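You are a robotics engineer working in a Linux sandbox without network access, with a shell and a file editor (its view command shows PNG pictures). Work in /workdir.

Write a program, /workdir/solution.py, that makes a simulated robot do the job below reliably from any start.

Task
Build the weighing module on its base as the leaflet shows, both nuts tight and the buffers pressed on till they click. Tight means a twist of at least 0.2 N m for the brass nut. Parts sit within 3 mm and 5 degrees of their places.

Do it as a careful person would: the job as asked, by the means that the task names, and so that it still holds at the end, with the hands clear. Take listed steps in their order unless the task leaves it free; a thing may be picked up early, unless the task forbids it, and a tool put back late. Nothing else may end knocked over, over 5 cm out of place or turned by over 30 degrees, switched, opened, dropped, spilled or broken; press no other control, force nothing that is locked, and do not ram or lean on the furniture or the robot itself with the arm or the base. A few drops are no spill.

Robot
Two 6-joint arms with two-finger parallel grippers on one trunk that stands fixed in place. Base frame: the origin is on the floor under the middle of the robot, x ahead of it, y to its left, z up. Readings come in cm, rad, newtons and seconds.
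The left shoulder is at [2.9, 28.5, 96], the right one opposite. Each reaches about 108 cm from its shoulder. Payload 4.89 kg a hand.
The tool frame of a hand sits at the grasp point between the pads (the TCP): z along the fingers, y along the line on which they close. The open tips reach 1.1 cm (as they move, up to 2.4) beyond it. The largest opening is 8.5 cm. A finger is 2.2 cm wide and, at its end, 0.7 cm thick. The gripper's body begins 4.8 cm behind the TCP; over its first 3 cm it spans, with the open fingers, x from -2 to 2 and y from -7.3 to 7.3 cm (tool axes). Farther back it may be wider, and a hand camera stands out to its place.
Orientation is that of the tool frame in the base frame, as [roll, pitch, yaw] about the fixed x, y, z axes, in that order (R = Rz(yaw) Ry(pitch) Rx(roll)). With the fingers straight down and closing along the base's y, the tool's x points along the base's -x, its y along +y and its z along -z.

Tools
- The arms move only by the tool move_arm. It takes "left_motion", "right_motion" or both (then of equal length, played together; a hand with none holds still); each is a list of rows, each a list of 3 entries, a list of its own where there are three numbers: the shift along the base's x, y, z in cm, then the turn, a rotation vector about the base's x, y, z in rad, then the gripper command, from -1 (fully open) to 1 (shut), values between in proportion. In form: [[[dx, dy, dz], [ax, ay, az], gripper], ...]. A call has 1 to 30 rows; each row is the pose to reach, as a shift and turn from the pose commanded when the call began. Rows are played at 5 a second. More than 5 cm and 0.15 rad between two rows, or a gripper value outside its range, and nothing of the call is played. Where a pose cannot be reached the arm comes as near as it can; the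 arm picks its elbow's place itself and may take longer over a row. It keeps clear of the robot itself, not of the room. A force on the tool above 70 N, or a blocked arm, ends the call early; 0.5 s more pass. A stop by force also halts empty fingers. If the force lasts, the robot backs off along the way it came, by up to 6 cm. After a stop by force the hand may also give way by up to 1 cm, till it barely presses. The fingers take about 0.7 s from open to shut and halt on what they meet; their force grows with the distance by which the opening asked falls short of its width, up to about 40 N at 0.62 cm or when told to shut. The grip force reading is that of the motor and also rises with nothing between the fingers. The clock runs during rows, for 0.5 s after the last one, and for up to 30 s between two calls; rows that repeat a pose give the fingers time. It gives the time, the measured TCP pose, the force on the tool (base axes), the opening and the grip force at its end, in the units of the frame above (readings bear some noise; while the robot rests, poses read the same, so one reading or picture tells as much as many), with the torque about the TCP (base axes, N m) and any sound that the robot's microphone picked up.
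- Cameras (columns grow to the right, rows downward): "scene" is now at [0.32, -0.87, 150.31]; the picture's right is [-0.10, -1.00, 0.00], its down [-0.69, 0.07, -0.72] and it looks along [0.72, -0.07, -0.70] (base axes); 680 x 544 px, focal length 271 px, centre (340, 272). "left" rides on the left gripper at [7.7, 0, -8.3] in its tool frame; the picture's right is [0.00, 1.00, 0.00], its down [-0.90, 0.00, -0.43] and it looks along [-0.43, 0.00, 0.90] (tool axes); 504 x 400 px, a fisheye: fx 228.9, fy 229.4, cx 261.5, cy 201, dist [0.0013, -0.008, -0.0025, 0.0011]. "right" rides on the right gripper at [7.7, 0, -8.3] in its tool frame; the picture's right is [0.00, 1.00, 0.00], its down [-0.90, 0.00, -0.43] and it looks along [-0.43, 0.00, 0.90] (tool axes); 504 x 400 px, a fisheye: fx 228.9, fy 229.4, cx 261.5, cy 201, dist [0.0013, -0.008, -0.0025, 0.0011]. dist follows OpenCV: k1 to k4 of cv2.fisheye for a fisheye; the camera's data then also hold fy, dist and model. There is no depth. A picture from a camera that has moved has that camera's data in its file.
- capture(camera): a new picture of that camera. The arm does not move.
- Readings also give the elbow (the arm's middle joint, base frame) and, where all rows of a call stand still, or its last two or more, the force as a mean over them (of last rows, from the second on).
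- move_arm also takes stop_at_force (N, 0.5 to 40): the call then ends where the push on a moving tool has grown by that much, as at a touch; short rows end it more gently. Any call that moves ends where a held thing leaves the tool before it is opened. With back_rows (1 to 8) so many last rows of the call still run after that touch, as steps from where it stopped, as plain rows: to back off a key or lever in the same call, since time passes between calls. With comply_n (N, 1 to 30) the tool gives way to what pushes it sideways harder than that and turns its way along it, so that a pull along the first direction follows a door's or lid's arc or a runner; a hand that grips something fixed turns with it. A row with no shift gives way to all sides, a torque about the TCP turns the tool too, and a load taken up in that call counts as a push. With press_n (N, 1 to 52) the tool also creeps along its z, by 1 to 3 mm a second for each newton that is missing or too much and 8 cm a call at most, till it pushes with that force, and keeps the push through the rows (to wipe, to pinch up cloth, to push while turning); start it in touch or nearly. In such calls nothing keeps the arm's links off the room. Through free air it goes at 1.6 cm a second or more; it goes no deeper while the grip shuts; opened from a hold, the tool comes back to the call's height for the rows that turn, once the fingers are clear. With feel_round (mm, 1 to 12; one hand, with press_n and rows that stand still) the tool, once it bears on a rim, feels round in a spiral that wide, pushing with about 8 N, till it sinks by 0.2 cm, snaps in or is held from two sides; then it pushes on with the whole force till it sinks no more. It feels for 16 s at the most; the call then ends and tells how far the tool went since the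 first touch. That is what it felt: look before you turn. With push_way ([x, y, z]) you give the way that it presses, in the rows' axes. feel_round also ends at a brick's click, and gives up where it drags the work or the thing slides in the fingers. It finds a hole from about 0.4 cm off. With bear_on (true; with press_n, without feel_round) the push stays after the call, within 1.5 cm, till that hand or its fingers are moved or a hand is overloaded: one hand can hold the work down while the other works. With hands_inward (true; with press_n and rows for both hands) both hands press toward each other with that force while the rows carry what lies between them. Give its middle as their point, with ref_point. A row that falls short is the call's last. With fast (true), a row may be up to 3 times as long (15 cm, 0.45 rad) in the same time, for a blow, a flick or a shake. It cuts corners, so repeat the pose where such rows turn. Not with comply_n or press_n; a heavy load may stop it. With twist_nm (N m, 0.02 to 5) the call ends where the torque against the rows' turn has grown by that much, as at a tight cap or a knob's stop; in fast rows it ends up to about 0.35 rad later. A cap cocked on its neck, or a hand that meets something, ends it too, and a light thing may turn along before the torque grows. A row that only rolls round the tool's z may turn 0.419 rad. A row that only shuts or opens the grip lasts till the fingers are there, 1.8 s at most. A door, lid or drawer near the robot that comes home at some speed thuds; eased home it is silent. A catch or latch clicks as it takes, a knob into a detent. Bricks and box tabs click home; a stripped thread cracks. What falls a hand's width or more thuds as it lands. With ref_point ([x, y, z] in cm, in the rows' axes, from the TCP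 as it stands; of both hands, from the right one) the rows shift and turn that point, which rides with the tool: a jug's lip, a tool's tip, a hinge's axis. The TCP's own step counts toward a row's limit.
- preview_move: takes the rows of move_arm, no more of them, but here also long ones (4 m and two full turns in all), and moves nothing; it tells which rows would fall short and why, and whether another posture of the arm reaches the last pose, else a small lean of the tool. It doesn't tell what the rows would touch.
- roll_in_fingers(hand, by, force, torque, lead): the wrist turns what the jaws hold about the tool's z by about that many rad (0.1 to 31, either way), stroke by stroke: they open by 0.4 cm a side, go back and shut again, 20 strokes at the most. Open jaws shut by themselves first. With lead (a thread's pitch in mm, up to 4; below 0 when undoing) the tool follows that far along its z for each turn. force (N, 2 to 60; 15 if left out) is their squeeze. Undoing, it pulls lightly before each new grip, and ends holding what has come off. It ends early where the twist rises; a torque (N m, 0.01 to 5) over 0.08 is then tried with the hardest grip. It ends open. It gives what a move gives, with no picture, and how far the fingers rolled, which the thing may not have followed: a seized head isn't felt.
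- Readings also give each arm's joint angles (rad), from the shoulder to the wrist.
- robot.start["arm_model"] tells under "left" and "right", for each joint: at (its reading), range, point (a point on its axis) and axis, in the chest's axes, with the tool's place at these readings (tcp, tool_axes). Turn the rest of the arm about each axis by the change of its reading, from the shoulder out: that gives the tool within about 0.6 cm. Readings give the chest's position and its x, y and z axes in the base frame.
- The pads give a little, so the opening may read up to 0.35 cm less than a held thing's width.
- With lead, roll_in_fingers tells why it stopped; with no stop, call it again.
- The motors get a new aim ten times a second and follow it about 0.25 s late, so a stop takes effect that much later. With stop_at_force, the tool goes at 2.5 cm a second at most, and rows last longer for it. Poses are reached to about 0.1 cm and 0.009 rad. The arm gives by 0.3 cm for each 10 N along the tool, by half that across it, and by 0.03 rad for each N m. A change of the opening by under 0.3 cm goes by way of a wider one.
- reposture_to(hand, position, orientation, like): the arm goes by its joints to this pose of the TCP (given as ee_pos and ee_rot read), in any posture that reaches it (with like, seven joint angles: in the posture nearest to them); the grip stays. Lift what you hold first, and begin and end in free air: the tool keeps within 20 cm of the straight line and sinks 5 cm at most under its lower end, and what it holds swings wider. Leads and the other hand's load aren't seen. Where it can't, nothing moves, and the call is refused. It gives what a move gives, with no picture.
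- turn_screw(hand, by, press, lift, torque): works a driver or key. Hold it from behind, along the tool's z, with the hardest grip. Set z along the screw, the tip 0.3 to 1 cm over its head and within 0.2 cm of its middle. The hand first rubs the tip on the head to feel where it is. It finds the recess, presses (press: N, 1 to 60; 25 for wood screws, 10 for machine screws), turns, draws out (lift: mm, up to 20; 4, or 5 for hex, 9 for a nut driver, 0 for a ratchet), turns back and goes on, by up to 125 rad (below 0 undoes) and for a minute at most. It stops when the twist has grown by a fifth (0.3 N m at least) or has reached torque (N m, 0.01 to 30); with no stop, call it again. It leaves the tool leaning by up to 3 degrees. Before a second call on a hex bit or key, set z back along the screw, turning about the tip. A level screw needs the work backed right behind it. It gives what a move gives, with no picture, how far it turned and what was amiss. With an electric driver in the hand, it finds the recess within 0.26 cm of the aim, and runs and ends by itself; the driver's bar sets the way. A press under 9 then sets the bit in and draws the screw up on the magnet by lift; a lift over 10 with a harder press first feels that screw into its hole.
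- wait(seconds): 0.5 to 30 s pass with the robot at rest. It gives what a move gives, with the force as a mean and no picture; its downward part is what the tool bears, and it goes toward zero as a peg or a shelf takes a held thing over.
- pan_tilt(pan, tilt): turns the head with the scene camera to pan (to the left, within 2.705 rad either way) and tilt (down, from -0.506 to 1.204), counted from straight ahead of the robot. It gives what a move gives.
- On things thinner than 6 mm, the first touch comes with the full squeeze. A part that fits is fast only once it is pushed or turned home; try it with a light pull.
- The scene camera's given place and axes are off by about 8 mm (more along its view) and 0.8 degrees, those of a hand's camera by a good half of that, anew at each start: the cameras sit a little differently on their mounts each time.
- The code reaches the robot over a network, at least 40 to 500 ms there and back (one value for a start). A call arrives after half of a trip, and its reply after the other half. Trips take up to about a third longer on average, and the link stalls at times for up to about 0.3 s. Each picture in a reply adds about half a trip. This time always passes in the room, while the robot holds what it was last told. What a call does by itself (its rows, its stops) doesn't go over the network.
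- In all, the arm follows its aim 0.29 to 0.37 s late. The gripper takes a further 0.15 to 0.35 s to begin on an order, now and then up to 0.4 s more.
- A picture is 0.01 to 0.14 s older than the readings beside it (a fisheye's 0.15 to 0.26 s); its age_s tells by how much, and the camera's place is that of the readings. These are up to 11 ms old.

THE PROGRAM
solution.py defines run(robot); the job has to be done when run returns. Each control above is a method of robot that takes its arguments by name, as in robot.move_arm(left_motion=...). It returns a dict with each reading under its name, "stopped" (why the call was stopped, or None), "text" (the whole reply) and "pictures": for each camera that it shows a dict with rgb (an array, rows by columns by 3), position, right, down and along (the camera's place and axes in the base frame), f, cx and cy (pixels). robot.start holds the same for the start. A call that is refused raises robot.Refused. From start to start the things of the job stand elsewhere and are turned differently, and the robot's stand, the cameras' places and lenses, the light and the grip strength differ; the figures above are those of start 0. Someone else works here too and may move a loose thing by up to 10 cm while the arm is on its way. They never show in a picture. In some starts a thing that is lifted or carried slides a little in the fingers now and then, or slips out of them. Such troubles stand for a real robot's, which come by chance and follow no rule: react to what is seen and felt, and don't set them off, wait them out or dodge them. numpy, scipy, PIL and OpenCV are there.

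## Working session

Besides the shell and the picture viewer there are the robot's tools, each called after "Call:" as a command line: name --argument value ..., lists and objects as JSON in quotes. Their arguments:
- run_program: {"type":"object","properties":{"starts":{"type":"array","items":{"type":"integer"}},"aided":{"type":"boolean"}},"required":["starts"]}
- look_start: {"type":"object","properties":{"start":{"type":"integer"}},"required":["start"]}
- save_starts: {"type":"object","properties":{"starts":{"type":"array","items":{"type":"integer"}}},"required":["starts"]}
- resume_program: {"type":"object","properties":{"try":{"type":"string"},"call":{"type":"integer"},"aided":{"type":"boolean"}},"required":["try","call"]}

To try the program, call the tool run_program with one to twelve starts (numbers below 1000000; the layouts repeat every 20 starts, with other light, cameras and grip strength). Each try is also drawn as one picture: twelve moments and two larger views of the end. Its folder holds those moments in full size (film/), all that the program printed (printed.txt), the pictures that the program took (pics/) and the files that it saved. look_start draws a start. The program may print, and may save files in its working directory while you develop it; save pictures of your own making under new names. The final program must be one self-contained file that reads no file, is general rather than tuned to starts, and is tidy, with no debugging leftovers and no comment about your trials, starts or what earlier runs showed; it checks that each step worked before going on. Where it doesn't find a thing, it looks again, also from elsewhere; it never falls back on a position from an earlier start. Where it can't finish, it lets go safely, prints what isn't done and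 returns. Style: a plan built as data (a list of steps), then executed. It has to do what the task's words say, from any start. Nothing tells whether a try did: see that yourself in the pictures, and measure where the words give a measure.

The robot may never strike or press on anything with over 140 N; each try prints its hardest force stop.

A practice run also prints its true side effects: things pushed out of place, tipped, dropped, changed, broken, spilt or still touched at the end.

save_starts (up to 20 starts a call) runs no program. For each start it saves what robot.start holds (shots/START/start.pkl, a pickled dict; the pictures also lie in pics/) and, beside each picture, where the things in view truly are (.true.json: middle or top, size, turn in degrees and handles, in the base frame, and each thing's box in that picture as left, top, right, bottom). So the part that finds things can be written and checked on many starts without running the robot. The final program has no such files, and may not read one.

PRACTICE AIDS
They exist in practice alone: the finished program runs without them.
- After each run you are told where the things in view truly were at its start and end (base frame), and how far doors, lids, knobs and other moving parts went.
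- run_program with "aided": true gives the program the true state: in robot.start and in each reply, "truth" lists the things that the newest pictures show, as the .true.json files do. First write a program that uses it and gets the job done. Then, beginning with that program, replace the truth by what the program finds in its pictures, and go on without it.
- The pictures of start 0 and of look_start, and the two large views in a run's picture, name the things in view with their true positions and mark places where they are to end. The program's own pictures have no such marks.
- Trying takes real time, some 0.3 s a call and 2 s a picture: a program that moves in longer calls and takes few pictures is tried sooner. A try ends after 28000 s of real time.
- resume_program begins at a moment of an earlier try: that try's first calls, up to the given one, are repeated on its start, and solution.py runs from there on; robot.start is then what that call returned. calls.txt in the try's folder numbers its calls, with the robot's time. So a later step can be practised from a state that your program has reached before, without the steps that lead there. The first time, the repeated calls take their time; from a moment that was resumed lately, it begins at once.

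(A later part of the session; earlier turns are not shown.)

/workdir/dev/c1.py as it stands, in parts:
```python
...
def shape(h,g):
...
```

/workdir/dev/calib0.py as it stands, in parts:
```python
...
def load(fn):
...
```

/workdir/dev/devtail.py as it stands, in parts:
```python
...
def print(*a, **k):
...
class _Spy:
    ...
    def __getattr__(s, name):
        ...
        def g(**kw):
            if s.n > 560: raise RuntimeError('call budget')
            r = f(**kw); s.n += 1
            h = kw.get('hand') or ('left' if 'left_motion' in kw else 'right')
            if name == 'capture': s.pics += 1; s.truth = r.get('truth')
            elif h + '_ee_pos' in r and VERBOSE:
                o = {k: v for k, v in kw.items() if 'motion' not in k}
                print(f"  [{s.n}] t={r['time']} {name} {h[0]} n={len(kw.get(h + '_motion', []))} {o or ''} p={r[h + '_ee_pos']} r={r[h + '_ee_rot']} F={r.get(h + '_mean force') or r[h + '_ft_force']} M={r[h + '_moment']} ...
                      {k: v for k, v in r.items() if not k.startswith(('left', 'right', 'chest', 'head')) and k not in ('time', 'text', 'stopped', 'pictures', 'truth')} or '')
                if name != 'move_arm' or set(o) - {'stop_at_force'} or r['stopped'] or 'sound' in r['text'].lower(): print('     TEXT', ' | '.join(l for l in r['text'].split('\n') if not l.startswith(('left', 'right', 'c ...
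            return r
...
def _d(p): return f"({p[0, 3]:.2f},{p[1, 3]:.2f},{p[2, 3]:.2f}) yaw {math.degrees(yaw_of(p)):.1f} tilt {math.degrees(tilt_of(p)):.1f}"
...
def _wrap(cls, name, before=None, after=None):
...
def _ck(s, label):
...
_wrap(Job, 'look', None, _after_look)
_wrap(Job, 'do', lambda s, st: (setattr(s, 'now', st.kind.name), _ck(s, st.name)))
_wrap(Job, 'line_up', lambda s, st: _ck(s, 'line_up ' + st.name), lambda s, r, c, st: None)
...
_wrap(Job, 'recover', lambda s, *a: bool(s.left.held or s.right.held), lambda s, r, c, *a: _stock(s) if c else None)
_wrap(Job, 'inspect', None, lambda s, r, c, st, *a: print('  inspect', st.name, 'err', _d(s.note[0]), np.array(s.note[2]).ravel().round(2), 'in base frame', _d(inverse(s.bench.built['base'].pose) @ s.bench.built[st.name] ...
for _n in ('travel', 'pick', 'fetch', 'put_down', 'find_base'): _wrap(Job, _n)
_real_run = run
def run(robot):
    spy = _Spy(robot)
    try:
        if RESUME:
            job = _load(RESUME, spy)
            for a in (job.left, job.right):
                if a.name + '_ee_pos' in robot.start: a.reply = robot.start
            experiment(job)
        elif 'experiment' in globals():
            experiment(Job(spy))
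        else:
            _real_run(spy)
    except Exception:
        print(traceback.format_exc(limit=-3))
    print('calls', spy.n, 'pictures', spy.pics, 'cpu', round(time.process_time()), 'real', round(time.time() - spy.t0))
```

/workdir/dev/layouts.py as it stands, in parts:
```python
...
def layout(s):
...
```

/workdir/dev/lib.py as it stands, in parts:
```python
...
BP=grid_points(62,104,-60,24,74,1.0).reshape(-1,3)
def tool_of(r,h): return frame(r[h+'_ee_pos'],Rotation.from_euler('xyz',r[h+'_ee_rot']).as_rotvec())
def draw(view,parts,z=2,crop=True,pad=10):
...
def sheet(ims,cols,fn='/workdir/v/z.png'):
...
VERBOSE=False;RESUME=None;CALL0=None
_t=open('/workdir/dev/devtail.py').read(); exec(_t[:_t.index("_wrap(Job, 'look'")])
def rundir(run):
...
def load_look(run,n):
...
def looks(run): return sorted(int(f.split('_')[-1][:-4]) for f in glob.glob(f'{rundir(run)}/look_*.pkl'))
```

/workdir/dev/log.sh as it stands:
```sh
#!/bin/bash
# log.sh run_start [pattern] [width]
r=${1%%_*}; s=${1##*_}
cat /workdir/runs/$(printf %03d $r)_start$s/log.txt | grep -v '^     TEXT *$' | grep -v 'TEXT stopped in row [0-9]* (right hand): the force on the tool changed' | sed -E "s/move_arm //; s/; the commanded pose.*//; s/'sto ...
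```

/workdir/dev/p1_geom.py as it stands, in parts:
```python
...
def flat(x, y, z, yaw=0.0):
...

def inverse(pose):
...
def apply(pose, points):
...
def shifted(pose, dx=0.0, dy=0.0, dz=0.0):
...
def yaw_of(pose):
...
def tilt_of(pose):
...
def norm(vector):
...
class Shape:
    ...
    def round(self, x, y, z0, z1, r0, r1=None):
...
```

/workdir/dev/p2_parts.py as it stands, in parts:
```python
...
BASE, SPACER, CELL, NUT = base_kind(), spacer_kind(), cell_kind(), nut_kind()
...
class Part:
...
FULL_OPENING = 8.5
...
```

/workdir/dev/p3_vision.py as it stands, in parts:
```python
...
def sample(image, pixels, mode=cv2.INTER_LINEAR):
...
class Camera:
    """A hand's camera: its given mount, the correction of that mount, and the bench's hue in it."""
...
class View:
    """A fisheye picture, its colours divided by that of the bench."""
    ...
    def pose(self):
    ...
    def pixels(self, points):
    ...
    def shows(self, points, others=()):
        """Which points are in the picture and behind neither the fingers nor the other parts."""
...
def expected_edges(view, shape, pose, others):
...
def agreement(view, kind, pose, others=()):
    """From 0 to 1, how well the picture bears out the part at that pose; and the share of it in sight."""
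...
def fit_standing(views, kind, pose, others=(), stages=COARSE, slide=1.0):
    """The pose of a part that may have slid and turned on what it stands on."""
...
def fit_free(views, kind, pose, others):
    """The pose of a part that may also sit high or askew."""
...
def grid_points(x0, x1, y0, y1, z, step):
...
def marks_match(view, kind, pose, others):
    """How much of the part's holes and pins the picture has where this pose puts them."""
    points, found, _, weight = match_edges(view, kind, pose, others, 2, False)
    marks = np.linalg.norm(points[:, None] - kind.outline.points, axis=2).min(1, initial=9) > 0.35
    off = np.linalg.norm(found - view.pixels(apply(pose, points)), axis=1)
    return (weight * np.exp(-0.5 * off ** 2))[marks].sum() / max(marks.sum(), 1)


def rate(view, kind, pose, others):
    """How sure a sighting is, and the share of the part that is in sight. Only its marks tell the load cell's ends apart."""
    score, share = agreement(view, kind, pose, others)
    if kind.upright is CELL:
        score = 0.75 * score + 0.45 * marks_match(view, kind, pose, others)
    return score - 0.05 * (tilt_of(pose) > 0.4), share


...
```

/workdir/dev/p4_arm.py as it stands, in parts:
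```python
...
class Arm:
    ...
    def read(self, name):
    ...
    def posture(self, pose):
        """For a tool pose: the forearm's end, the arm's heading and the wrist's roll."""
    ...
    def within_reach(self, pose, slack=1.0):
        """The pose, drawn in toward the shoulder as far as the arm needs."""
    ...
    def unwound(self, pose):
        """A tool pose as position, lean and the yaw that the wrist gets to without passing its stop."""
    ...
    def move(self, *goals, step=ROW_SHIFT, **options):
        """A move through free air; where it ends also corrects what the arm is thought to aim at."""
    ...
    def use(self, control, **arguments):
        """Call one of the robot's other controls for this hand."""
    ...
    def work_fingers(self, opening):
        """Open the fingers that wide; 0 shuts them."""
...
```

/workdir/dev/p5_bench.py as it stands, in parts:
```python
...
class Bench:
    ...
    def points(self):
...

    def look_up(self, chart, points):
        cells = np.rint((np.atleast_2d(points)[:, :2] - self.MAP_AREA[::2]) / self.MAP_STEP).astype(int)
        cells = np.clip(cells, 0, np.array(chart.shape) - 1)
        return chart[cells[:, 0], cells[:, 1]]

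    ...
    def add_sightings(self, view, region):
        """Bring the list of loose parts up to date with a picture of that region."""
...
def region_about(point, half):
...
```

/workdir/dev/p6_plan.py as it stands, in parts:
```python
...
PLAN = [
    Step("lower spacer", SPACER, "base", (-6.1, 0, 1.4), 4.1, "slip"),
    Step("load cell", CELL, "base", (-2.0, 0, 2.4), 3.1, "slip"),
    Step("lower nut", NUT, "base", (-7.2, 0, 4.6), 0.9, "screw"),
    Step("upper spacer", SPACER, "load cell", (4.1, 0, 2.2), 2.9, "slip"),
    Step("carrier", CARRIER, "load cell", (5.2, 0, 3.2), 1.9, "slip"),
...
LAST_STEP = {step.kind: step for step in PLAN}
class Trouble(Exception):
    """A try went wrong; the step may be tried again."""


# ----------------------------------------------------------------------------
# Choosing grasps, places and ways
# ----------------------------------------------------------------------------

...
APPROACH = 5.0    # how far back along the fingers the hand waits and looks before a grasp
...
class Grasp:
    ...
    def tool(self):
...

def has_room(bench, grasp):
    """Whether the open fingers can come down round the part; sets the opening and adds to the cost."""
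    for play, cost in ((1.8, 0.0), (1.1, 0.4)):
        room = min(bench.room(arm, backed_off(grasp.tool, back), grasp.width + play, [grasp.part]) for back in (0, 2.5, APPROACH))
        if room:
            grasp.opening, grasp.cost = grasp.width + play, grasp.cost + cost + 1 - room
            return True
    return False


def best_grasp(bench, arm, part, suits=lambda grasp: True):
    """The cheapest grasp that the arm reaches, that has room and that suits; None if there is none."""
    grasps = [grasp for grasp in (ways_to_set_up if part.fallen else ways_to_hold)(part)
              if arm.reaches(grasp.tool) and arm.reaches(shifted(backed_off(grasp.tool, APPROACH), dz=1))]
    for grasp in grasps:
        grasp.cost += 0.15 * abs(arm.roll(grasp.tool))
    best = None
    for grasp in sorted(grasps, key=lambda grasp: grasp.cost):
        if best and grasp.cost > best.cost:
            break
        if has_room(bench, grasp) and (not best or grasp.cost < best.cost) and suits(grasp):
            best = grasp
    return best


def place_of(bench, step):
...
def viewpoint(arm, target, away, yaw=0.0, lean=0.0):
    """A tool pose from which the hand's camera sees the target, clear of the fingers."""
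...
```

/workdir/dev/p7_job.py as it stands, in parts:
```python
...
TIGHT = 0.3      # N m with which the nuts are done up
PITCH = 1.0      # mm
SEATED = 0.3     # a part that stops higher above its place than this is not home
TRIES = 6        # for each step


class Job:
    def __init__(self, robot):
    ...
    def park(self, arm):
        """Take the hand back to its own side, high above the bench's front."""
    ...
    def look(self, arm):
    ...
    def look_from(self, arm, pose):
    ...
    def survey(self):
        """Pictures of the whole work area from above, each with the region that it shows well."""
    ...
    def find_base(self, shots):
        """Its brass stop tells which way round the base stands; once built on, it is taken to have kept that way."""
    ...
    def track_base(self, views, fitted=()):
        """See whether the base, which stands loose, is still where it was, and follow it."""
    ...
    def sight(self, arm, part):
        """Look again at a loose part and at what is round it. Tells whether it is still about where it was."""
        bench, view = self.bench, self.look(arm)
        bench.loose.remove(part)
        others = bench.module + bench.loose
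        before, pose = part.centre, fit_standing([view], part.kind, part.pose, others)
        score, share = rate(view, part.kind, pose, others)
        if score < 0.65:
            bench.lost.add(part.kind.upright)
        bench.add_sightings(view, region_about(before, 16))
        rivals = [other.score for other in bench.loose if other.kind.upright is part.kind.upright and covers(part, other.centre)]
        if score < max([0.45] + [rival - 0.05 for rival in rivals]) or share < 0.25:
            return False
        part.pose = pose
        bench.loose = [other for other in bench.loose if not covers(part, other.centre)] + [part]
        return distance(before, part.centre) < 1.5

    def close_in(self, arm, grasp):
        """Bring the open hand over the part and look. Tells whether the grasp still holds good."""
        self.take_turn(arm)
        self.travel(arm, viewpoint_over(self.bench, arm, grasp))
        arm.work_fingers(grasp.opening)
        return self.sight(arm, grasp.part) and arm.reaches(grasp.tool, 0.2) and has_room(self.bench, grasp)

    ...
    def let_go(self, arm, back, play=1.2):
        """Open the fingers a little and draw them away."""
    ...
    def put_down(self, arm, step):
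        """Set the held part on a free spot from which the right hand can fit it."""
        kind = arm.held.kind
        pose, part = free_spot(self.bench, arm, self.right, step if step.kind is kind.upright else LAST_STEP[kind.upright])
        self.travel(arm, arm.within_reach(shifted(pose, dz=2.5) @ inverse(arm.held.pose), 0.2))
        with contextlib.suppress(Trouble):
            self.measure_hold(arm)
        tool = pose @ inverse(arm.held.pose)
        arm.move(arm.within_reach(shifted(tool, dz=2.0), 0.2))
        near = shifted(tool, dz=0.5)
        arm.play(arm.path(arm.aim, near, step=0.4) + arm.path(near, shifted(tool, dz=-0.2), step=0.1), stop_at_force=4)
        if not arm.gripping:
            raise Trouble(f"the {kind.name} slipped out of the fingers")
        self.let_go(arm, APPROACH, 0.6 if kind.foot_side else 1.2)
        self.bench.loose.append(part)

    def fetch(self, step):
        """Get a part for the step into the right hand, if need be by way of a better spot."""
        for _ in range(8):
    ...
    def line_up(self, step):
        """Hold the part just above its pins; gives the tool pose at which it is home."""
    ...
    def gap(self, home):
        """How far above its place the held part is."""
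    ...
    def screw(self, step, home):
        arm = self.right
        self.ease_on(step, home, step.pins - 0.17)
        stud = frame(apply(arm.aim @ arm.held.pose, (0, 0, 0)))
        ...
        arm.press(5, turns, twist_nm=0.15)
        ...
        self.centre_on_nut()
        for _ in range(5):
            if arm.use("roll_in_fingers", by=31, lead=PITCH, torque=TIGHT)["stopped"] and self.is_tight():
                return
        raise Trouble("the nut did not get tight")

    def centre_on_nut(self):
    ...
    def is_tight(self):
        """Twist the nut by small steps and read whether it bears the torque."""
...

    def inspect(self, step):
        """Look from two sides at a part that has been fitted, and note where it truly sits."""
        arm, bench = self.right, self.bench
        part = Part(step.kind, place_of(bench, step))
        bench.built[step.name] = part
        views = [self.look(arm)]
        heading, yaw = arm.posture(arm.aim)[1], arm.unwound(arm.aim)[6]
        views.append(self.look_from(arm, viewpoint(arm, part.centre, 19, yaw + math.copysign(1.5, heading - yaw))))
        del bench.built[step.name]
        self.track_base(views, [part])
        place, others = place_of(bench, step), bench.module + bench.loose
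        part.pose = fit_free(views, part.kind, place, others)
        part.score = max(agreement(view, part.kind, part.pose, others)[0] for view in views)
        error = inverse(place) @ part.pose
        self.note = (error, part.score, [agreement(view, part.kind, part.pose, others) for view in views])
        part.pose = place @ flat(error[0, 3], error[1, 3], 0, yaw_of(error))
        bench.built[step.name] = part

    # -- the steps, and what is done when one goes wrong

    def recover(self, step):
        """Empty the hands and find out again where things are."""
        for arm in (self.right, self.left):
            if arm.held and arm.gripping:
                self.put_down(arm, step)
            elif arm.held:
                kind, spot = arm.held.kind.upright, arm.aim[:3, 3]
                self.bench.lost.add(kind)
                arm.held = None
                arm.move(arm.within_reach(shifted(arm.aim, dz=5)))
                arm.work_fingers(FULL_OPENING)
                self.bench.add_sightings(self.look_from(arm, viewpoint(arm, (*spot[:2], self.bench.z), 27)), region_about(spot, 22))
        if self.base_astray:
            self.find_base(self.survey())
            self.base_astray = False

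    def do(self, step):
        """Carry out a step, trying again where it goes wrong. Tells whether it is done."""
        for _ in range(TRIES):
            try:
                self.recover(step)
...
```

```bash
cd /workdir/dev; sed -i 's/def has_room(bench, grasp):/def has_room(bench, arm, grasp):/; s/if has_room(bench, grasp) and/if has_room(bench, arm, grasp) and/' p6_plan.py; sed -i 's/has_room(self.bench, grasp)/has_room(self.bench, arm, grasp)/' p7_job.py; grep -n has_room p*.py; (python t4.py 0 1 2 3 4 5 6 7 8 9 > /tmp/a.txt 2>&1 & python t4.py 10 11 12 13 14 15 16 17 18 19 > /tmp/b.txt 2>&1; wait); cat /tmp/a.txt /tmp/b.txt
```

```text
p6_plan.py:106:def has_room(bench, arm, grasp):
p6_plan.py:126:        if has_room(bench, arm, grasp) and (not best or grasp.cost < best.cost) and suits(grasp):
p7_job.py:208:        return self.sight(arm, grasp.part) and arm.reaches(grasp.tool, 0.2) and has_room(self.bench, arm, grasp)
0 blo0.0 cel0.0 nut0.0 blo0.3 [l0.0 w1.6>80,8] car0.0 nut0.0 buf0.0 buf0.0 buf0.0 [l0.2 w1.78>83,3] buf0.0 pan0.0 4s
1 blo0.0 cel0.0 nut0.0 blo0.0 [l0.0 w3.0>80,8] car0.0 [r0.1 w2.65>96,-44] nut0.0 buf0.0 buf0.0 buf0.0 buf0.0 pan0.0 12s
2 blo0.0 cel0.0 nut0.0 blo0.0 [l0.0 w3.0>80,8] car0.0 [r0.2 w2.65>86,-27] nut0.0 buf0.0 buf0.0 buf0.0 buf0.0 pan0.0 5s
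3 [r0.3 w1.78>96,-30] blo0.0 cel0.0 nut0.0 [l0.0 w3.0>73,3] blo0.0 car0.0 [r0.1 w2.65>90,-32] nut0.0 buf0.0 buf0.0 buf0.0 buf0.0 pan0.0 5s
4 blo0.0 cel0.0 nut0.0 [l0.1 w3.0>83,6] blo0.0 [l0.0 w3.0>80,8] car0.0 nut0.0 buf0.0 buf0.0 buf0.0 buf0.0 pan0.0 3s
5 blo0.0 cel0.0 nut0.0 blo0.3 [l0.0 w3.0>80,8] car0.0 nut0.0 buf0.0 buf0.0 buf0.0 buf0.0 pan0.0 3s
6 blo0.0 cel0.0 nut0.0 blo0.0 [l0.0 w3.0>83,3] car0.0 nut0.0 buf0.0 buf0.0 buf0.0 buf0.1 pan0.0 3s
7 blo0.0 cel0.0 nut0.0 blo0.0 [l0.0 w3.0>80,8] car0.0 [r0.2 w2.65>86,-27] nut0.0 buf0.0 buf0.0 buf0.0 buf0.0 pan0.0 5s
8 blo0.0 cel0.0 nut0.0 blo0.0 car0.2 nut0.0 buf0.0 buf0.0 buf0.2 [r0.3 w1.78>86,-2] buf0.0 pan0.0 4s
9 blo0.0 cel0.0 nut0.0 [l0.0 w3.0>80,8] blo0.0 [l0.0 w3.0>83,6] car0.0 nut0.0 buf0.0 buf0.0 buf0.0 buf0.0 pan0.0 4s
10 [l0.0 w3.0>80,8] blo0.0 cel0.0 nut0.0 [r0.4 w3.0>83,6] blo0.0 [l0.0 w3.0>80,8] car0.0 nut0.0 buf0.0 buf0.0 buf0.0 buf0.0 pan0.0 4s
11 blo0.2 cel0.0 nut0.0 [r0.4 w3.0>73,-12] blo0.0 car0.0 nut0.0 buf0.0 buf0.0 buf0.0 buf0.0 pan0.0 3s
12 blo0.1 cel0.0 nut0.0 blo0.2 [l0.2 w3.0>83,6] car0.0 nut0.0 buf0.0 buf0.0 buf0.2 [r0.4 w1.78>96,-30] buf0.0 pan0.0 5s
13 blo0.0 cel0.0 nut0.0 blo0.0 [l0.4 w3.0>86,-2] car0.0 nut0.0 buf0.0 buf0.0 buf0.0 [r0.4 w1.78>96,-37] buf0.0 pan0.0 5s
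14 blo0.0 cel0.0 nut0.0 blo0.0 car0.3 nut0.0 buf0.0 buf0.0 buf0.0 buf0.0 pan0.0 3s
15 blo0.0 cel0.0 nut0.0 [r0.6 w3.0>83,6] blo0.0 [l0.0 w3.0>80,8] car0.0 nut0.0 buf0.0 buf0.0 buf0.0 buf0.0 pan0.0 4s
16 blo0.0 cel0.0 nut0.0 [r0.4 w3.0>83,6] blo0.0 [l0.0 w3.0>80,8] car0.0 nut0.0 buf0.0 buf0.0 buf0.0 buf0.0 pan0.0 4s
17 blo0.2 cel0.0 nut0.0 blo0.2 [l0.4 w3.0>80,8] car0.0 nut0.0 buf0.0 buf0.0 buf0.0 buf0.0 pan0.0 3s
18 blo0.3 cel0.0 nut0.0 [l0.3 w3.0>83,6] blo0.0 [l0.0 w3.0>80,8] car0.0 nut0.0 buf0.0 buf0.0 buf0.0 buf0.0 pan0.0 4s
19 blo0.0 cel0.0 nut0.0 blo0.0 [l0.0 w3.0>80,8] car0.0 [r0.3 w2.65>93,-27] nut0.0 buf0.0 buf0.0 buf0.0 buf0.0 pan0.0 4s
```

```bash
cd /workdir/dev; python - <<'EOF'
import re
p='p3_vision.py'; s=open(p).read()
s=s.replace('''    marks = np.linalg.norm(points[:, None] - kind.outline.points, axis=2).min(1, initial=9) > 0.35
''','''    marks = (np.linalg.norm(points[:, None] - kind.outline.points, axis=2).min(1, initial=9) > 0.35) & (np.abs(points[:, 0]) > 2)
''')
open(p,'w').write(s)
EOF
python t7.py; ./log.sh 16_3 '^==|inspect|Trouble|calls' 220; ./log.sh 16_3 't=' 60 | tail -2
```

```text
16_7 65 0 [74.4  6.8] 94 s0.89 | 0 [74.4  6.8] -86 s0.84 0.7s
16_7 68  0.5s
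16_7 75 -1 [74.7  7. ] 22 s0.94 | 1 [74.7  6.9] -158 s0.56 | -1 [75.7  4.3] -158 s0.55 | 1 [75.7  4.3] 22 s0.55 0.6s
16_7 78 -1 [74.8  7. ] 22 s0.99 | 1 [74.8  6.9] -158 s0.58 | -1 [75.9  4.3] -158 s0.58 | 1 [75.9  4.3] 22 s0.58 0.4s
16_7 83 -1 [74.7  6.9] 22 s0.91 | -1 [75.8  4.2] -158 s0.54 | 1 [74.6  6.9] -158 s0.54 | 1 [75.7  4.2] 22 s0.51 0.5s
16_7 90 -1 [74.7  7. ] 22 s0.80 | 1 [75.8  4.3] 22 s0.53 | 1 [74.7  7. ] -158 s0.51 | -1 [75.8  4.3] -158 s0.51 0.5s
16_12 65 0 [74.4 18.1] 142 s1.09 | 0 [74.4 18.1] -38 s0.86 1.0s
16_12 68 0 [74.  18.5] 142 s0.65 | 0 [74.1 18.4] -38 s0.62 0.9s
16_12 75 -1 [71.5 14.9] 143 s0.83 | 1 [73.3 17.2] 143 s0.56 | -1 [73.3 17.2] -37 s0.53 | 1 [71.5 14.9] -37 s0.53 1.4s
16_12 78 -1 [71.5 14.9] 143 s0.84 | -1 [73.3 17.2] -37 s0.58 | 1 [71.6 14.9] -37 s0.55 | 1 [73.3 17.2] 143 s0.55 1.1s
16_12 81 -1 [71.5 14.8] 143 s0.86 | 1 [73.2 17.2] 143 s0.54 | -1 [73.2 17.2] -37 s0.51 | 1 [71.4 14.8] -37 s0.51 1.5s
16_12 83 -1 [71.5 14.9] 143 s0.92 | 1 [73.2 17.2] 143 s0.60 | -1 [73.2 17.2] -37 s0.59 | 1 [71.5 14.9] -37 s0.57 1.3s
16_12 86 -1 [71.5 14.9] 144 s0.81 | 1 [73.3 17.2] 144 s0.61 | -1 [73.3 17.2] -36 s0.55 | 1 [71.5 14.9] -36 s0.55 1.2s
16_12 93 -1 [71.6 14.9] 143 s0.83 | -1 [73.3 17.2] -37 s0.58 | 1 [71.6 14.9] -37 s0.56 | 1 [73.3 17.2] 143 s0.55 1.2s
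16_3 64 0 [69.6 11.7] 120 s0.98 | 0 [69.6 11.7] -60 s0.94 | 1 [71.2 12.6] 120 s0.46 0.7s
16_3 67 0 [70.5 10.4] 121 s0.62 | 0 [70.5 10.4] -59 s0.58 0.7s
== lower spacer (checkpoint 39)
== line_up lower spacer (checkpoint 48)
  [59] look right for inspect
  inspect lower spacer err (0.08,0.00,0.13) yaw -0.4 tilt 0.0 [0.95 0.9  0.83 0.89] in base frame (-6.02,0.00,1.40) yaw -0.4 tilt 0.0 world (85.13,-10.02,75.41) yaw -90.1 tilt 0.0
== load cell (checkpoint 61)
== line_up load cell (checkpoint 70)
  [83] look right for inspect
  inspect load cell err (0.08,-0.12,0.09) yaw -0.4 tilt 0.5 [0.67 1.   0.72 1.  ] in base frame (-1.92,-0.12,2.40) yaw -0.4 tilt 0.0 world (85.00,-14.12,76.41) yaw -90.2 tilt 0.0
== lower nut (checkpoint 85)
== line_up lower nut (checkpoint 93)
  [110] look right for inspect
  inspect lower nut err (-0.01,0.04,0.07) yaw -0.0 tilt 0.0 [0.92 1.   0.89 1.  ] in base frame (-7.21,0.04,4.60) yaw -0.0 tilt 0.0 world (84.97,-8.85,78.61) yaw -89.2 tilt 0.0
== upper spacer (checkpoint 112)
== line_up upper spacer (checkpoint 137)
  [148] look right for inspect
  inspect upper spacer err (0.03,0.02,0.08) yaw -0.1 tilt 0.0 [0.92 0.92 0.81 0.93] in base frame (2.21,-0.13,4.60) yaw -0.5 tilt 0.0 world (84.93,-18.27,78.61) yaw -89.6 tilt 0.0
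== carrier (checkpoint 150)
== line_up carrier (checkpoint 158)
  [169] look right for inspect
  inspect carrier err (-0.09,-0.04,0.09) yaw 0.2 tilt 0.4 [0.94 0.76 0.86 1.  ] in base frame (3.19,-0.21,5.60) yaw -0.2 tilt 0.0 world (84.86,-19.24,79.61) yaw -89.3 tilt 0.0
== upper nut (checkpoint 171)
== line_up upper nut (checkpoint 194)
  [211] look right for inspect
  inspect upper nut err (-0.05,0.01,0.09) yaw 0.0 tilt 0.0 [0.85 1.   0.92 1.  ] in base frame (3.23,-0.16,6.60) yaw -0.4 tilt 0.0 world (84.90,-19.29,80.61) yaw -89.5 tilt 0.0
== buffer 1 (checkpoint 213)
== line_up buffer 1 (checkpoint 221)
  [236] look right for inspect
  inspect buffer 1 err (0.01,-0.01,0.10) yaw -0.0 tilt 0.0 [0.93 1.   0.8  1.  ] in base frame (8.22,4.27,6.60) yaw -0.2 tilt 0.0 world (89.40,-24.21,80.61) yaw -89.3 tilt 0.0
== buffer 2 (checkpoint 238)
== line_up buffer 2 (checkpoint 246)
  [262] look right for inspect
  inspect buffer 2 err (-0.01,-0.02,0.11) yaw -0.0 tilt 0.0 [0.81 1.   0.87 1.  ] in base frame (8.16,-4.74,6.60) yaw -0.2 tilt 0.0 world (80.39,-24.25,80.61) yaw -89.4 tilt 0.0
== buffer 3 (checkpoint 264)
== line_up buffer 3 (checkpoint 272)
  [288] look right for inspect
  inspect buffer 3 err (0.04,0.03,0.10) yaw -0.0 tilt 0.0 [0.92 1.   0.82 1.  ] in base frame (-1.75,4.34,6.60) yaw -0.2 tilt 0.0 world (89.33,-14.23,80.61) yaw -89.4 tilt 0.0
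== buffer 4 (checkpoint 290)
== line_up buffer 4 (checkpoint 312)
!! Trouble in click at call 326: the pan buffer did not click
== line_up buffer 4 (checkpoint 340)
  [355] look right for inspect
  inspect buffer 4 err (-0.10,-0.24,0.24) yaw -0.0 tilt 0.0 [0.68 0.96 0.82 1.  ] in base frame (-2.15,-4.02,6.60) yaw -0.2 tilt 0.0 world (80.34,-14.24,80.61) yaw -89.4 tilt 0.0
== pan (checkpoint 357)
== line_up pan (checkpoint 367)
!! Trouble in track_base at call 371: the base is not where it was
== line_up pan (checkpoint 397)
!! Trouble in track_base at call 399: the base is not where it was
== line_up pan (checkpoint 426)
!! Trouble in track_base at call 428: the base is not where it was
== line_up pan (checkpoint 456)
!! Trouble in track_base at call 458: the base is not where it was
== line_up pan (checkpoint 484)
  [494] look right for inspect
  inspect pan err (-0.04,-0.00,-0.10) yaw -0.0 tilt 0.2 [0.   0.07 0.19 0.15] in base frame (701.85,-0.34,8.70) yaw -0.2 tilt 0.0 world (85.56,-63.06,82.71) yaw -89.4 tilt 0.0
calls 497 pictures 133 cpu 67 real 1989
  [495] t=1307.2 r n=17  p=[88.55, -63.77, 93.79] r=[3.14, -
  [497] t=1312.0 r n=19  p=[51.97, -46.17, 99.86] r=[-3.14, 
```

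```bash
cd /workdir/dev; cat > t8.py <<'EOF'
exec(open('/workdir/dev/lib.py').read())
ims=[]
for run,ns in (('16_7',(65,68)),('16_12',(65,68)),('16_3',(64,67,73,75))):
    for n in ns:
        try: v,job,arm,why=load_look(run,n)
        except FileNotFoundError: print('no',run,n); continue
        b=job.bench
        p=[p for p in b.loose if p.kind is CELL]
        p=p[0] if p else Part(CELL,v.tool@arm.held.pose)
        e=expected_edges(v,CELL.shape,p.pose,()).pixels
        im=draw(v,[],z=2,crop=False)[::-1,::-1]
        lo=np.maximum(e.min(0)-8,0)*2; hi=(e.max(0)+8)*2
        im=im[int(lo[1]):int(hi[1]),int(lo[0]):int(hi[0])]
        if im.shape[0]>im.shape[1]: im=im.transpose(1,0,2)[:,::-1]
        ims.append(cv2.resize(im,None,fx=min(1.5,420/im.shape[1]),fy=min(1.5,420/im.shape[1])))
sheet(ims,3)
EOF
python t8.py
```

```text
(no output)
```

View /workdir/v/z.png

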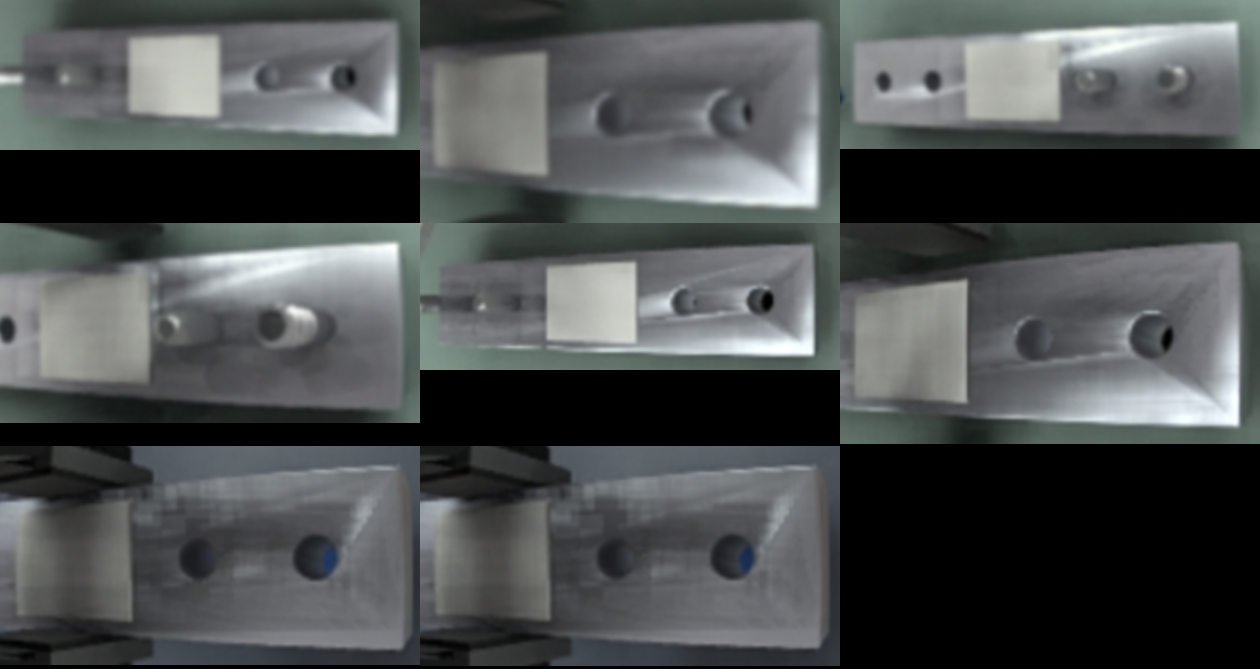

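```bash
cd /workdir/dev; cat > t8.py <<'EOF'
exec(open('/workdir/dev/lib.py').read())
def dark(view,pose,others=()):
    out=[]
    a=np.linspace(0,2*math.pi,12,endpoint=False); ring=np.c_[np.cos(a),np.sin(a),0*a]
    for x in (-5.2,-3.0):
        c=np.array([x,0,2.2]); i,o=apply(pose,c+0.17*ring),apply(pose,c+0.75*ring)
        if view.shows(np.vstack([i,o]),others).all(): out.append(np.median(sample(view.lightness,view.pixels(o)))-sample(view.lightness,view.pixels(i)).mean())
        else: out.append(np.nan)
    return np.array(out)
for run in ('16_7','16_12','16_3'):
    v,job,arm,why=load_look(run,65 if run!='16_3' else 64); true=[p for p in job.bench.loose if p.kind is CELL][0].pose
    cams={a.name:a.camera for a in (job.left,job.right)}
    true=fit_standing([v],CELL,true)
    for n in looks(run):
        if n>68: break
        v,job,arm,why=load_look(run,n); v.camera=cams[arm.name]
        if agreement(v,CELL,true)[1]<0.3: continue
        p=fit_standing([v],CELL,true); q=fit_standing([v],CELL,true@flat(0,0,0,math.pi))
        print(run,n,why,'dist %.0f'%norm(v.pose[:3,3]-p[:3,3]),dark(v,p),dark(v,q),'rate %.2f %.2f'%(rate(v,CELL,p,())[0],rate(v,CELL,q,())[0]),'share %.2f'%agreement(v,CELL,p)[1])
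from layouts import layout
for s in range(20):
    st=pickle.load(open(f'/workdir/shots/{s}/start.pkl','rb'))
    t=[t for t in layout(s) if t['name']=='load cell'][0]; true=flat(*t['centre'][:2],74,np.radians(t['yaw']))
    for h in ('left','right'):
        pic=st['pictures'][h]; v=View(pic,Camera(pic,tool_of(st,h)),8.5,BP)
        if v.shows(apply(true,CELL.shape.points)).mean()<0.5: continue
        p=fit_standing([v],CELL,true); q=fit_standing([v],CELL,true@flat(0,0,0,math.pi))
        print(s,h,'dist %.0f'%norm(v.pose[:3,3]-p[:3,3]),dark(v,p),dark(v,q),'rate %.2f %.2f'%(rate(v,CELL,p,())[0],rate(v,CELL,q,())[0]))
EOF
python t8.py
```

```text
16_7 3 look_from dist 34 [0.938 0.824] [0.197 0.112] rate 0.98 1.01 share 1.00
16_7 5 look_from dist 35 [0.659 0.684] [0.331 0.392] rate 1.03 0.95 share 1.00
16_7 8 look_from dist 38 [0.332 0.383] [0.158 0.135] rate 0.98 0.84 share 1.00
16_7 10 look_from dist 51 [0.187 0.147] [  nan 0.086] rate 0.92 0.70 share 0.85
16_7 14 look_from dist 29 [0.741 0.786] [  nan 0.207] rate 0.96 0.84 share 0.75
16_7 20 look_from dist 28 [0.618 0.594] [nan nan] rate 0.99 0.86 share 0.69
16_7 22 look_from dist 32 [0.366 0.284] [-0.15   0.107] rate 0.92 0.74 share 1.00
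16_7 35 look_from dist 23 [1.065 1.206] [nan nan] rate 1.18 0.78 share 0.38
16_7 39 look_from dist 29 [0.601 0.545] [-0.274  0.199] rate 0.96 0.78 share 1.00
16_7 62 look_from dist 24 [0.7   0.826] [0.219 0.207] rate 0.92 0.83 share 0.91
16_7 65 sight dist 18 [0.625 0.278] [0.276 0.255] rate 0.89 0.85 share 1.00
16_7 68 sight dist 14 [0.112 0.381] [nan nan] rate 0.85 0.78 share 0.61
16_12 3 look_from dist 37 [0.506 0.574] [0.23  0.216] rate 0.94 0.90 share 1.00
16_12 5 look_from dist 33 [0.501 0.873] [ 0.156 -0.013] rate 1.05 0.99 share 1.00
16_12 8 look_from dist 45 [0.268 0.232] [0.129 0.122] rate 1.02 0.82 share 1.00
16_12 22 look_from dist 42 [0.046 0.094] [0.111 0.187] rate 0.87 0.64 share 0.96
16_12 39 look_from dist 36 [0.253 0.305] [  nan 0.226] rate 1.03 0.78 share 0.87
16_12 65 sight dist 18 [0.82  0.904] [-0.048  0.241] rate 1.09 0.86 share 1.00
16_12 68 sight dist 14 [nan nan] [0.09  0.155] rate 0.92 0.79 share 0.67
16_3 3 look_from dist 35 [0.579 0.377] [0.239 0.122] rate 1.02 0.91 share 1.00
16_3 5 look_from dist 34 [0.626 0.702] [0.293 0.429] rate 1.08 1.05 share 1.00
16_3 8 look_from dist 41 [0.568 0.569] [0.231 0.137] rate 1.03 0.94 share 1.00
16_3 10 look_from dist 54 [0.303 0.186] [nan nan] rate 1.05 0.85 share 0.37
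16_3 22 look_from dist 40 [0.181 0.139] [0.356 0.165] rate 0.95 0.79 share 1.00
16_3 39 look_from dist 35 [0.303 0.325] [0.343 0.192] rate 0.94 0.72 share 1.00
16_3 64 sight dist 18 [1.074 0.378] [0.429 0.351] rate 0.98 0.94 share 1.00
16_3 67 sight dist 13 [0.376 0.366] [nan nan] rate 0.94 0.79 share 0.61
0 left dist 50 [0.183 0.25 ] [0.125 0.177] rate 1.02 0.82
0 right dist 60 [0.035 0.048] [0.107 0.083] rate 0.98 0.76
1 left dist 46 [0.261 0.217] [0.127 0.078] rate 0.91 0.74
1 right dist 73 [0.055 0.043] [nan nan] rate 0.64 0.51
2 left dist 36 [0.411 0.452] [0.472 0.333] rate 0.92 0.91
2 right dist 68 [0.116 0.037] [0.087 0.118] rate 1.04 0.71
3 left dist 36 [0.536 0.418] [0.151 0.155] rate 0.97 0.78
3 right dist 75 [0.035 0.081] [nan nan] rate 0.66 0.65
4 left dist 41 [0.476 0.56 ] [0.182 0.163] rate 0.99 0.87
4 right dist 64 [  nan 0.082] [0.113 0.049] rate 0.97 0.69
5 left dist 36 [0.383 0.399] [0.116 0.206] rate 0.86 0.85
5 right dist 56 [nan nan] [0.106 0.086] rate 0.88 0.88
6 left dist 53 [0.161 0.188] [0.147 0.129] rate 0.98 0.80
7 left dist 46 [0.312 0.276] [0.077 0.114] rate 0.93 0.77
7 right dist 75 [  nan 0.025] [0.049 0.004] rate 0.72 0.62
8 left dist 49 [0.575 0.394] [0.121 0.178] rate 0.96 0.97
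8 right dist 56 [0.258 0.221] [0.153 0.047] rate 1.02 0.85
9 left dist 49 [0.136 0.16 ] [0.161 0.124] rate 0.97 0.75
9 right dist 69 [nan nan] [ 0.105 -0.119] rate 0.61 0.87
10 left dist 51 [0.362 0.328] [0.254 0.135] rate 1.02 0.87
10 right dist 61 [0.036 0.057] [ 0.101 -0.061] rate 0.87 0.71
11 left dist 49 [0.849 0.558] [0.176 0.226] rate 1.00 0.92
11 right dist 52 [0.336 0.202] [0.029 0.124] rate 1.04 0.84
12 left dist 46 [0.322 0.28 ] [0.126 0.12 ] rate 0.97 0.80
13 left dist 47 [0.275 0.327] [0.215 0.133] rate 1.00 0.82
13 right dist 81 [ 0.028 -0.01 ] [0.107 0.07 ] rate 0.86 0.71
14 left dist 45 [0.61  0.623] [0.326 0.214] rate 1.03 0.91
14 right dist 57 [0.078 0.123] [0.182 0.165] rate 0.95 0.90
15 left dist 44 [0.191 0.166] [0.177 0.138] rate 1.02 0.77
15 right dist 65 [0.042 0.102] [0.11  0.119] rate 0.90 0.71
16 left dist 48 [0.238 0.149] [0.219 0.196] rate 0.95 0.78
16 right dist 75 [0.046 0.117] [0.072 0.074] rate 0.96 0.71
17 left dist 40 [0.497 0.532] [0.249 0.112] rate 0.97 0.94
17 right dist 69 [0.028 0.056] [0.059 0.074] rate 0.85 0.66
18 left dist 48 [0.178 0.212] [0.235 0.197] rate 0.94 0.76
18 right dist 68 [0.066 0.058] [ 0.108 -0.163] rate 1.06 0.81
19 left dist 41 [0.391 0.461] [0.289 0.23 ] rate 1.01 0.86
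19 right dist 71 [0.016 0.063] [0.093 0.09 ] rate 0.97 0.69
```

```bash
cd /workdir/dev; python - <<'EOF'
p='p3_vision.py'; s=open(p).read()
s=s.replace('''def rate(view, kind, pose, others):
    """How sure a sighting is, and the share of the part that is in sight. Only its marks tell the load cell's ends apart."""
    score, share = agreement(view, kind, pose, others)
    if kind.upright is CELL:
        score = 0.75 * score + 0.45 * marks_match(view, kind, pose, others)
''','''def hole_darkness(view, pose, others):
    """How much darker than the face round them the picture is where this pose puts the load cell's holes."""
    angles = np.linspace(0, 2 * math.pi, 12, endpoint=False)
    ring, darkness = np.c_[np.cos(angles), np.sin(angles), 0 * angles], []
    for hole in ((-5.2, 0, 2.2), (-3.0, 0, 2.2)):
        inside, around = (apply(pose, hole + radius * ring) for radius in (0.17, 0.75))
        if view.shows(around, others).all():
            darkness.append(np.median(sample(view.lightness, view.pixels(around))) - sample(view.lightness, view.pixels(inside)).mean())
    return float(np.clip(np.mean(darkness), 0, 1)) if darkness else 0.25


def rate(view, kind, pose, others):
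    """How sure a sighting is, and the share of the part that is in sight. Only its marks tell the load cell's ends apart."""
    score, share = agreement(view, kind, pose, others)
    if kind.upright is CELL:
        score = 0.75 * score + 0.45 * marks_match(view, kind, pose, others)
    if kind is CELL:
        score += 0.25 * (hole_darkness(view, pose, others) - 0.25)
''')
open(p,'w').write(s)

p='p7_job.py'; s=open(p).read()
s=s.replace("[rival - 0.05 for rival in rivals]","[rival - 0.03 for rival in rivals]")
a=s.index("    def inspect(self, step):"); 
s=s[:a]+'''    def inspect(self, step):
        """Look from two sides at a part that has been let go on its place, and see that it sits there."""
        arm, bench = self.right, self.bench
        part = Part(step.kind, place_of(bench, step))
        bench.built[step.name] = part
        views = [self.look(arm)]
        heading, yaw = arm.posture(arm.aim)[1], arm.unwound(arm.aim)[6]
        with contextlib.suppress(Trouble):
            views.append(self.look_from(arm, viewpoint(arm, part.centre, 19, yaw + math.copysign(1.5, heading - yaw))))
        del bench.built[step.name]
        self.track_base(views, [part])
        place, others = place_of(bench, step), bench.module + bench.loose
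        part.pose = fit_free(views, part.kind, place, others)
        part.score = max(agreement(view, part.kind, part.pose, others)[0] for view in views)
        error = inverse(place) @ part.pose
        if part.score < 0.35:
            bench.lost.add(step.kind)
            bench.add_sightings(views[-1], region_about(part.centre, 20))
            raise Trouble(f"the {step.kind.name} is not to be seen at its place")
        askew = max(abs(yaw_of(error)), tilt_of(error)) > ANGLE_TOLERANCE
        if step.fixing in ("slip", "lay") and (askew or norm(error[:2, 3]) > PLACE_TOLERANCE or error[2, 3] > SEATED + 0.1):
            bench.loose.append(part)
            raise Trouble(f"the {step.kind.name} does not sit right")
        part.pose = place @ flat(error[0, 3], error[1, 3], 0, yaw_of(error))
        bench.built[step.name] = part
        return error

    # -- the steps, and what is done when one goes wrong

    def recover(self, step):
        """Empty the hands and find out again where things are."""
        for arm in (self.right, self.left):
            if arm.gripping:
                self.put_down(arm, step)
            elif arm.held:
                kind, spot = arm.held.kind.upright, arm.aim[:3, 3]
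                self.bench.lost.add(kind)
                arm.held = None
                arm.move(arm.within_reach(shifted(arm.aim, dz=5)))
                arm.work_fingers(FULL_OPENING)
                self.bench.add_sightings(self.look_from(arm, viewpoint(arm, (*spot[:2], self.bench.z), 27)), region_about(spot, 22))
        if self.base_astray:
            self.find_base(self.survey())
            self.base_astray = False

    def fit_part(self, step):
        self.recover(step)
        self.fetch(step)
        getattr(self, step.fixing)(step, self.line_up(step))
        self.let_go(self.right, step.pins + 3)
        self.inspect(step)

    def attempt(self, name, action, tries=TRIES):
        """Carry out an action, trying again where it goes wrong. Tells whether it is done."""
        for _ in range(tries):
            try:
                action()
                return True
            except (Trouble, self.robot.Refused) as trouble:
                print(f"{name}: {trouble}")
                if isinstance(trouble, DeadEnd):
                    break
        return False

    def finish(self):
        """Leave both hands empty and clear of the bench."""
        for arm in (self.right, self.left):
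            if arm.gripping:
                self.attempt("putting down", lambda: self.put_down(arm, LAST_STEP[arm.held.kind.upright]), 2)
            if not self.attempt("drawing back", lambda: self.park(arm), 1):
                arm.move(arm.within_reach(shifted(arm.aim, dz=self.bench.z + 26 - arm.aim[2, 3])))
                self.attempt("drawing back", lambda: self.park(arm), 1)


'''
s=s.replace('''SEATED = 0.3     # a part that stops higher above its place than this is not home
TRIES = 6        # for each step
''','''SEATED = 0.3     # a part that stops higher above its place than this is not home
TRIES = 6        # for each step
PLACE_TOLERANCE = 0.3
ANGLE_TOLERANCE = math.radians(4)
''')
s=s.replace('''        for _ in range(5):
            if arm.use("roll_in_fingers", by=31, lead=PITCH, torque=TIGHT)["stopped"] and self.is_tight():
                return
        raise Trouble("the nut did not get tight")
''','''        tight = any(arm.use("roll_in_fingers", by=31, lead=PITCH, torque=TIGHT)["stopped"] and self.is_tight() for _ in range(6))
        if not tight or self.gap(home) > SEATED:
            self.let_go(arm, step.pins + 3)
            raise DeadEnd("the nut is on its thread, but does not come down tight")
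''')
s=s.replace('''        if not arm.gripping:
            raise Trouble(f"the {kind.name} slipped out of the fingers")
        self.let_go(arm, APPROACH, 0.6''','''        if not arm.gripping:
            raise Trouble(f"the {kind.name} slipped out of the fingers")
        if arm.pose[2, 3] > tool[2, 3] + 0.7:
            arm.move(arm.within_reach(shifted(tool, dz=4.0), 0.2), step=1.0)
            self.bench.avoid(part.centre)
            raise Trouble(f"the {kind.name} met something where it was to be put down")
        self.let_go(arm, APPROACH, 0.6''')
open(p,'w').write(s)

p='p6_plan.py'; s=open(p).read()
s=s.replace('''    """A try went wrong; the step may be tried again."""
''','''    """A try went wrong; the step may be tried again."""


class DeadEnd(Trouble):
    """Trying again would do harm."""
''')
open(p,'w').write(s)

p='p5_bench.py'; s=open(p).read()
s=s.replace('''    def look_up(self, chart, points):''','''    def avoid(self, spot):
        """Put nothing down near this spot."""
        points = grid_points(*self.MAP_AREA, self.z, self.MAP_STEP)
        self.to_clutter = np.minimum(self.to_clutter, np.linalg.norm(points[..., :2] - spot[:2], axis=2) - 3)

    def look_up(self, chart, points):''')
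open(p,'w').write(s)

open('p8_run.py','w').write('''def run(robot):
    job, undone = Job(robot), list(PLAN)
    try:
        if job.attempt("getting to know the bench", job.prepare, 3):
            while undone and job.attempt(undone[0].name, lambda: job.fit_part(undone[0])):
                undone.pop(0)
    finally:
        job.finish()
        print(f"Not done: {', '.join(step.name for step in undone)}." if undone else "The module is built.")
''')

p='devtail.py'; s=open(p).read()
s=s.replace("_wrap(Job, 'do', lambda s, st: (setattr(s, 'now', st.kind.name), _ck(s, st.name)))","_wrap(Job, 'fit_part', lambda s, st: (setattr(s, 'now', st.kind.name), _ck(s, st.name)))")
s=s.replace("'err', _d(s.note[0]), np.array(s.note[2]).ravel().round(2),","'err', _d(r), 'score %.2f' % s.bench.built[st.name].score,")
s=s.replace("if s.n > 560:","if s.n > 640:")
open(p,'w').write(s)
EOF
python t8.py | awk '{print $1,$2,$3,$(NF-4),$(NF-3),$(NF-2),$(NF-1),$NF}' | head -30; ./log.sh 16_3 'roll_in|fitted|lower gap|TEXT' 330 | sed -n 1,40p
```

```text
16_7 3 look_from rate 1.13 0.99 share 1.00
16_7 5 look_from rate 1.14 0.97 share 1.00
16_7 8 look_from rate 1.00 0.81 share 1.00
16_7 10 look_from rate 0.90 0.66 share 0.85
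16_7 14 look_from rate 1.09 0.83 share 0.75
16_7 20 look_from rate 1.08 0.86 share 0.69
16_7 22 look_from rate 0.94 0.68 share 1.00
16_7 35 look_from rate 1.36 0.78 share 0.38
16_7 39 look_from rate 1.04 0.72 share 1.00
16_7 62 look_from rate 1.05 0.82 share 0.91
16_7 65 sight rate 0.94 0.85 share 1.00
16_7 68 sight rate 0.85 0.78 share 0.61
16_12 3 look_from rate 1.01 0.89 share 1.00
16_12 5 look_from rate 1.16 0.95 share 1.00
16_12 8 look_from rate 1.02 0.78 share 1.00
16_12 22 look_from rate 0.82 0.62 share 0.96
16_12 39 look_from rate 1.04 0.78 share 0.87
16_12 65 sight rate 1.25 0.82 share 1.00
16_12 68 sight rate 0.92 0.76 share 0.67
16_3 3 look_from rate 1.07 0.90 share 1.00
16_3 5 look_from rate 1.18 1.07 share 1.00
16_3 8 look_from rate 1.11 0.92 share 1.00
16_3 10 look_from rate 1.04 0.85 share 0.37
16_3 22 look_from rate 0.92 0.79 share 1.00
16_3 39 look_from rate 0.96 0.72 share 1.00
16_3 64 sight rate 1.10 0.98 share 1.00
16_3 67 sight rate 0.97 0.79 share 0.61
0 left dist [0.125 0.177] rate 1.01 0.79
0 right dist [0.107 0.083] rate 0.93 0.72
1 left dist [0.127 0.078] rate 0.90 0.71
  lower gap 0.01
  fitted, off home [ 0.044 -0.003  0.027] [-0.006 -0.002 -0.005]
  lower gap 1.88
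     TEXT the right tool went since the first touch: [-0.24, -0.15, -0.03]
  fitted, off home [-0.08  -0.102  0.032] [ 0.01   0.006 -0.011]
  lower gap 0.60
  [103] t=311.5 roll_in_fingers r n=0 {'hand': 'right', 'by': 31, 'lead': 1.0, 'torque': 0.3} p=[85.04, -8.85, 81.64] r=[-3.141, 0.016, 0.677] F=[0.03, 0.06, 0.17] M=[-0.02, 0.02, -0.02] w=4.02 g=0.1  {'fingers rolled': 15.882, 'strokes': 6}
     TEXT fingers rolled: 15.882 | strokes: 6
  [104] t=374.9 roll_in_fingers r n=0 {'hand': 'right', 'by': 31, 'lead': 1.0, 'torque': 0.3} p=[85.07, -8.84, 81.46] r=[-3.128, 0.005, 0.674] F=[-0.01, -0.01, 0.03] M=[0.03, -0.04, 0.0] w=4.02 g=0.1  {'fingers rolled': 15.708, 'strokes': 6}
     TEXT fingers rolled: 15.708 | strokes: 6
  [105] t=398.6 roll_in_fingers r n=0 {'hand': 'right', 'by': 31, 'lead': 1.0, 'torque': 0.3} p=[85.02, -8.81, 81.4] r=[-3.138, -0.012, 2.068] F=[-0.07, -0.03, 0.19] M=[0.02, 0.01, 0.0] w=4.02 g=0.1 the twist at the wrist rose to the torque asked for {'fingers rolled': 1.431, 'strokes': 3}
     TEXT fingers rolled: 1.431 | strokes: 3 | stopped: the twist at the wrist rose to the torque asked for
  fitted, off home [0.086 0.057 0.166] [ 0.014 -0.009  2.661]
     TEXT row 12: FORCE
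  lower gap 0.05
  fitted, off home [0.089 0.04  0.05 ] [-0.003 -0.001  0.   ]
  lower gap 0.11
  fitted, off home [-0.007  0.122  0.153] [-0.007  0.003  0.002]
  lower gap 0.60
  [204] t=658.7 roll_in_fingers r n=0 {'hand': 'right', 'by': 31, 'lead': 1.0, 'torque': 0.3} p=[84.94, -19.27, 83.62] r=[3.126, 0.009, 0.676] F=[0.18, 0.06, -0.04] M=[0.0, -0.01, 0.04] w=3.91 g=0.0  {'fingers rolled': 15.708, 'strokes': 6}
     TEXT fingers rolled: 15.708 | strokes: 6
  [205] t=722.1 roll_in_fingers r n=0 {'hand': 'right', 'by': 31, 'lead': 1.0, 'torque': 0.3} p=[84.98, -19.25, 83.39] r=[3.126, 0.003, 0.674] F=[0.41, 0.03, 0.13] M=[-0.01, 0.02, 0.06] w=3.91 g=0.0  {'fingers rolled': 15.708, 'strokes': 6}
     TEXT fingers rolled: 15.708 | strokes: 6
  [206] t=746.6 roll_in_fingers r n=0 {'hand': 'right', 'by': 31, 'lead': 1.0, 'torque': 0.3} p=[84.96, -19.28, 83.35] r=[-3.132, 0.005, 2.693] F=[-0.03, 0.13, 0.08] M=[0.02, 0.0, 0.04] w=3.91 g=0.0 the twist at the wrist rose to the torque asked for {'fingers rolled': 1.85, 'strokes': 3}
     TEXT fingers rolled: 1.85 | strokes: 3 | stopped: the twist at the wrist rose to the torque asked for
  fitted, off home [0.039 0.088 0.073] [-0.    -0.011 -2.673]
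  lower gap -0.05
  fitted, off home [ 0.24  -0.004 -0.47 ] [-0.003 -0.004  0.001]
  lower gap 0.80
     TEXT the right tool went since the first touch: [0.15, -0.02, -0.79] | heard: snap | row 2: SANK
  fitted, off home [ 0.247  0.006 -0.641] [-0.004  0.005 -0.001]
  lower gap 0.87
     TEXT the right tool went since the first touch: [0.09, 0.0, -0.74] | heard: snap | row 2: SANK
  fitted, off home [ 0.246  0.02  -0.317] [ 0.003 -0.007 -0.   ]
  lower gap 0.88
     TEXT the right tool went since the first touch: [0.17, -0.07, -0.89] | heard: snap | row 2: SANK
     TEXT heard: snap | row 15: FORCE
  lower gap -0.06
     TEXT heard: pop | row 8: FORCE
  fitted, off home [ 0.108  0.015 -0.467] [0.001 0.    0.003]
```

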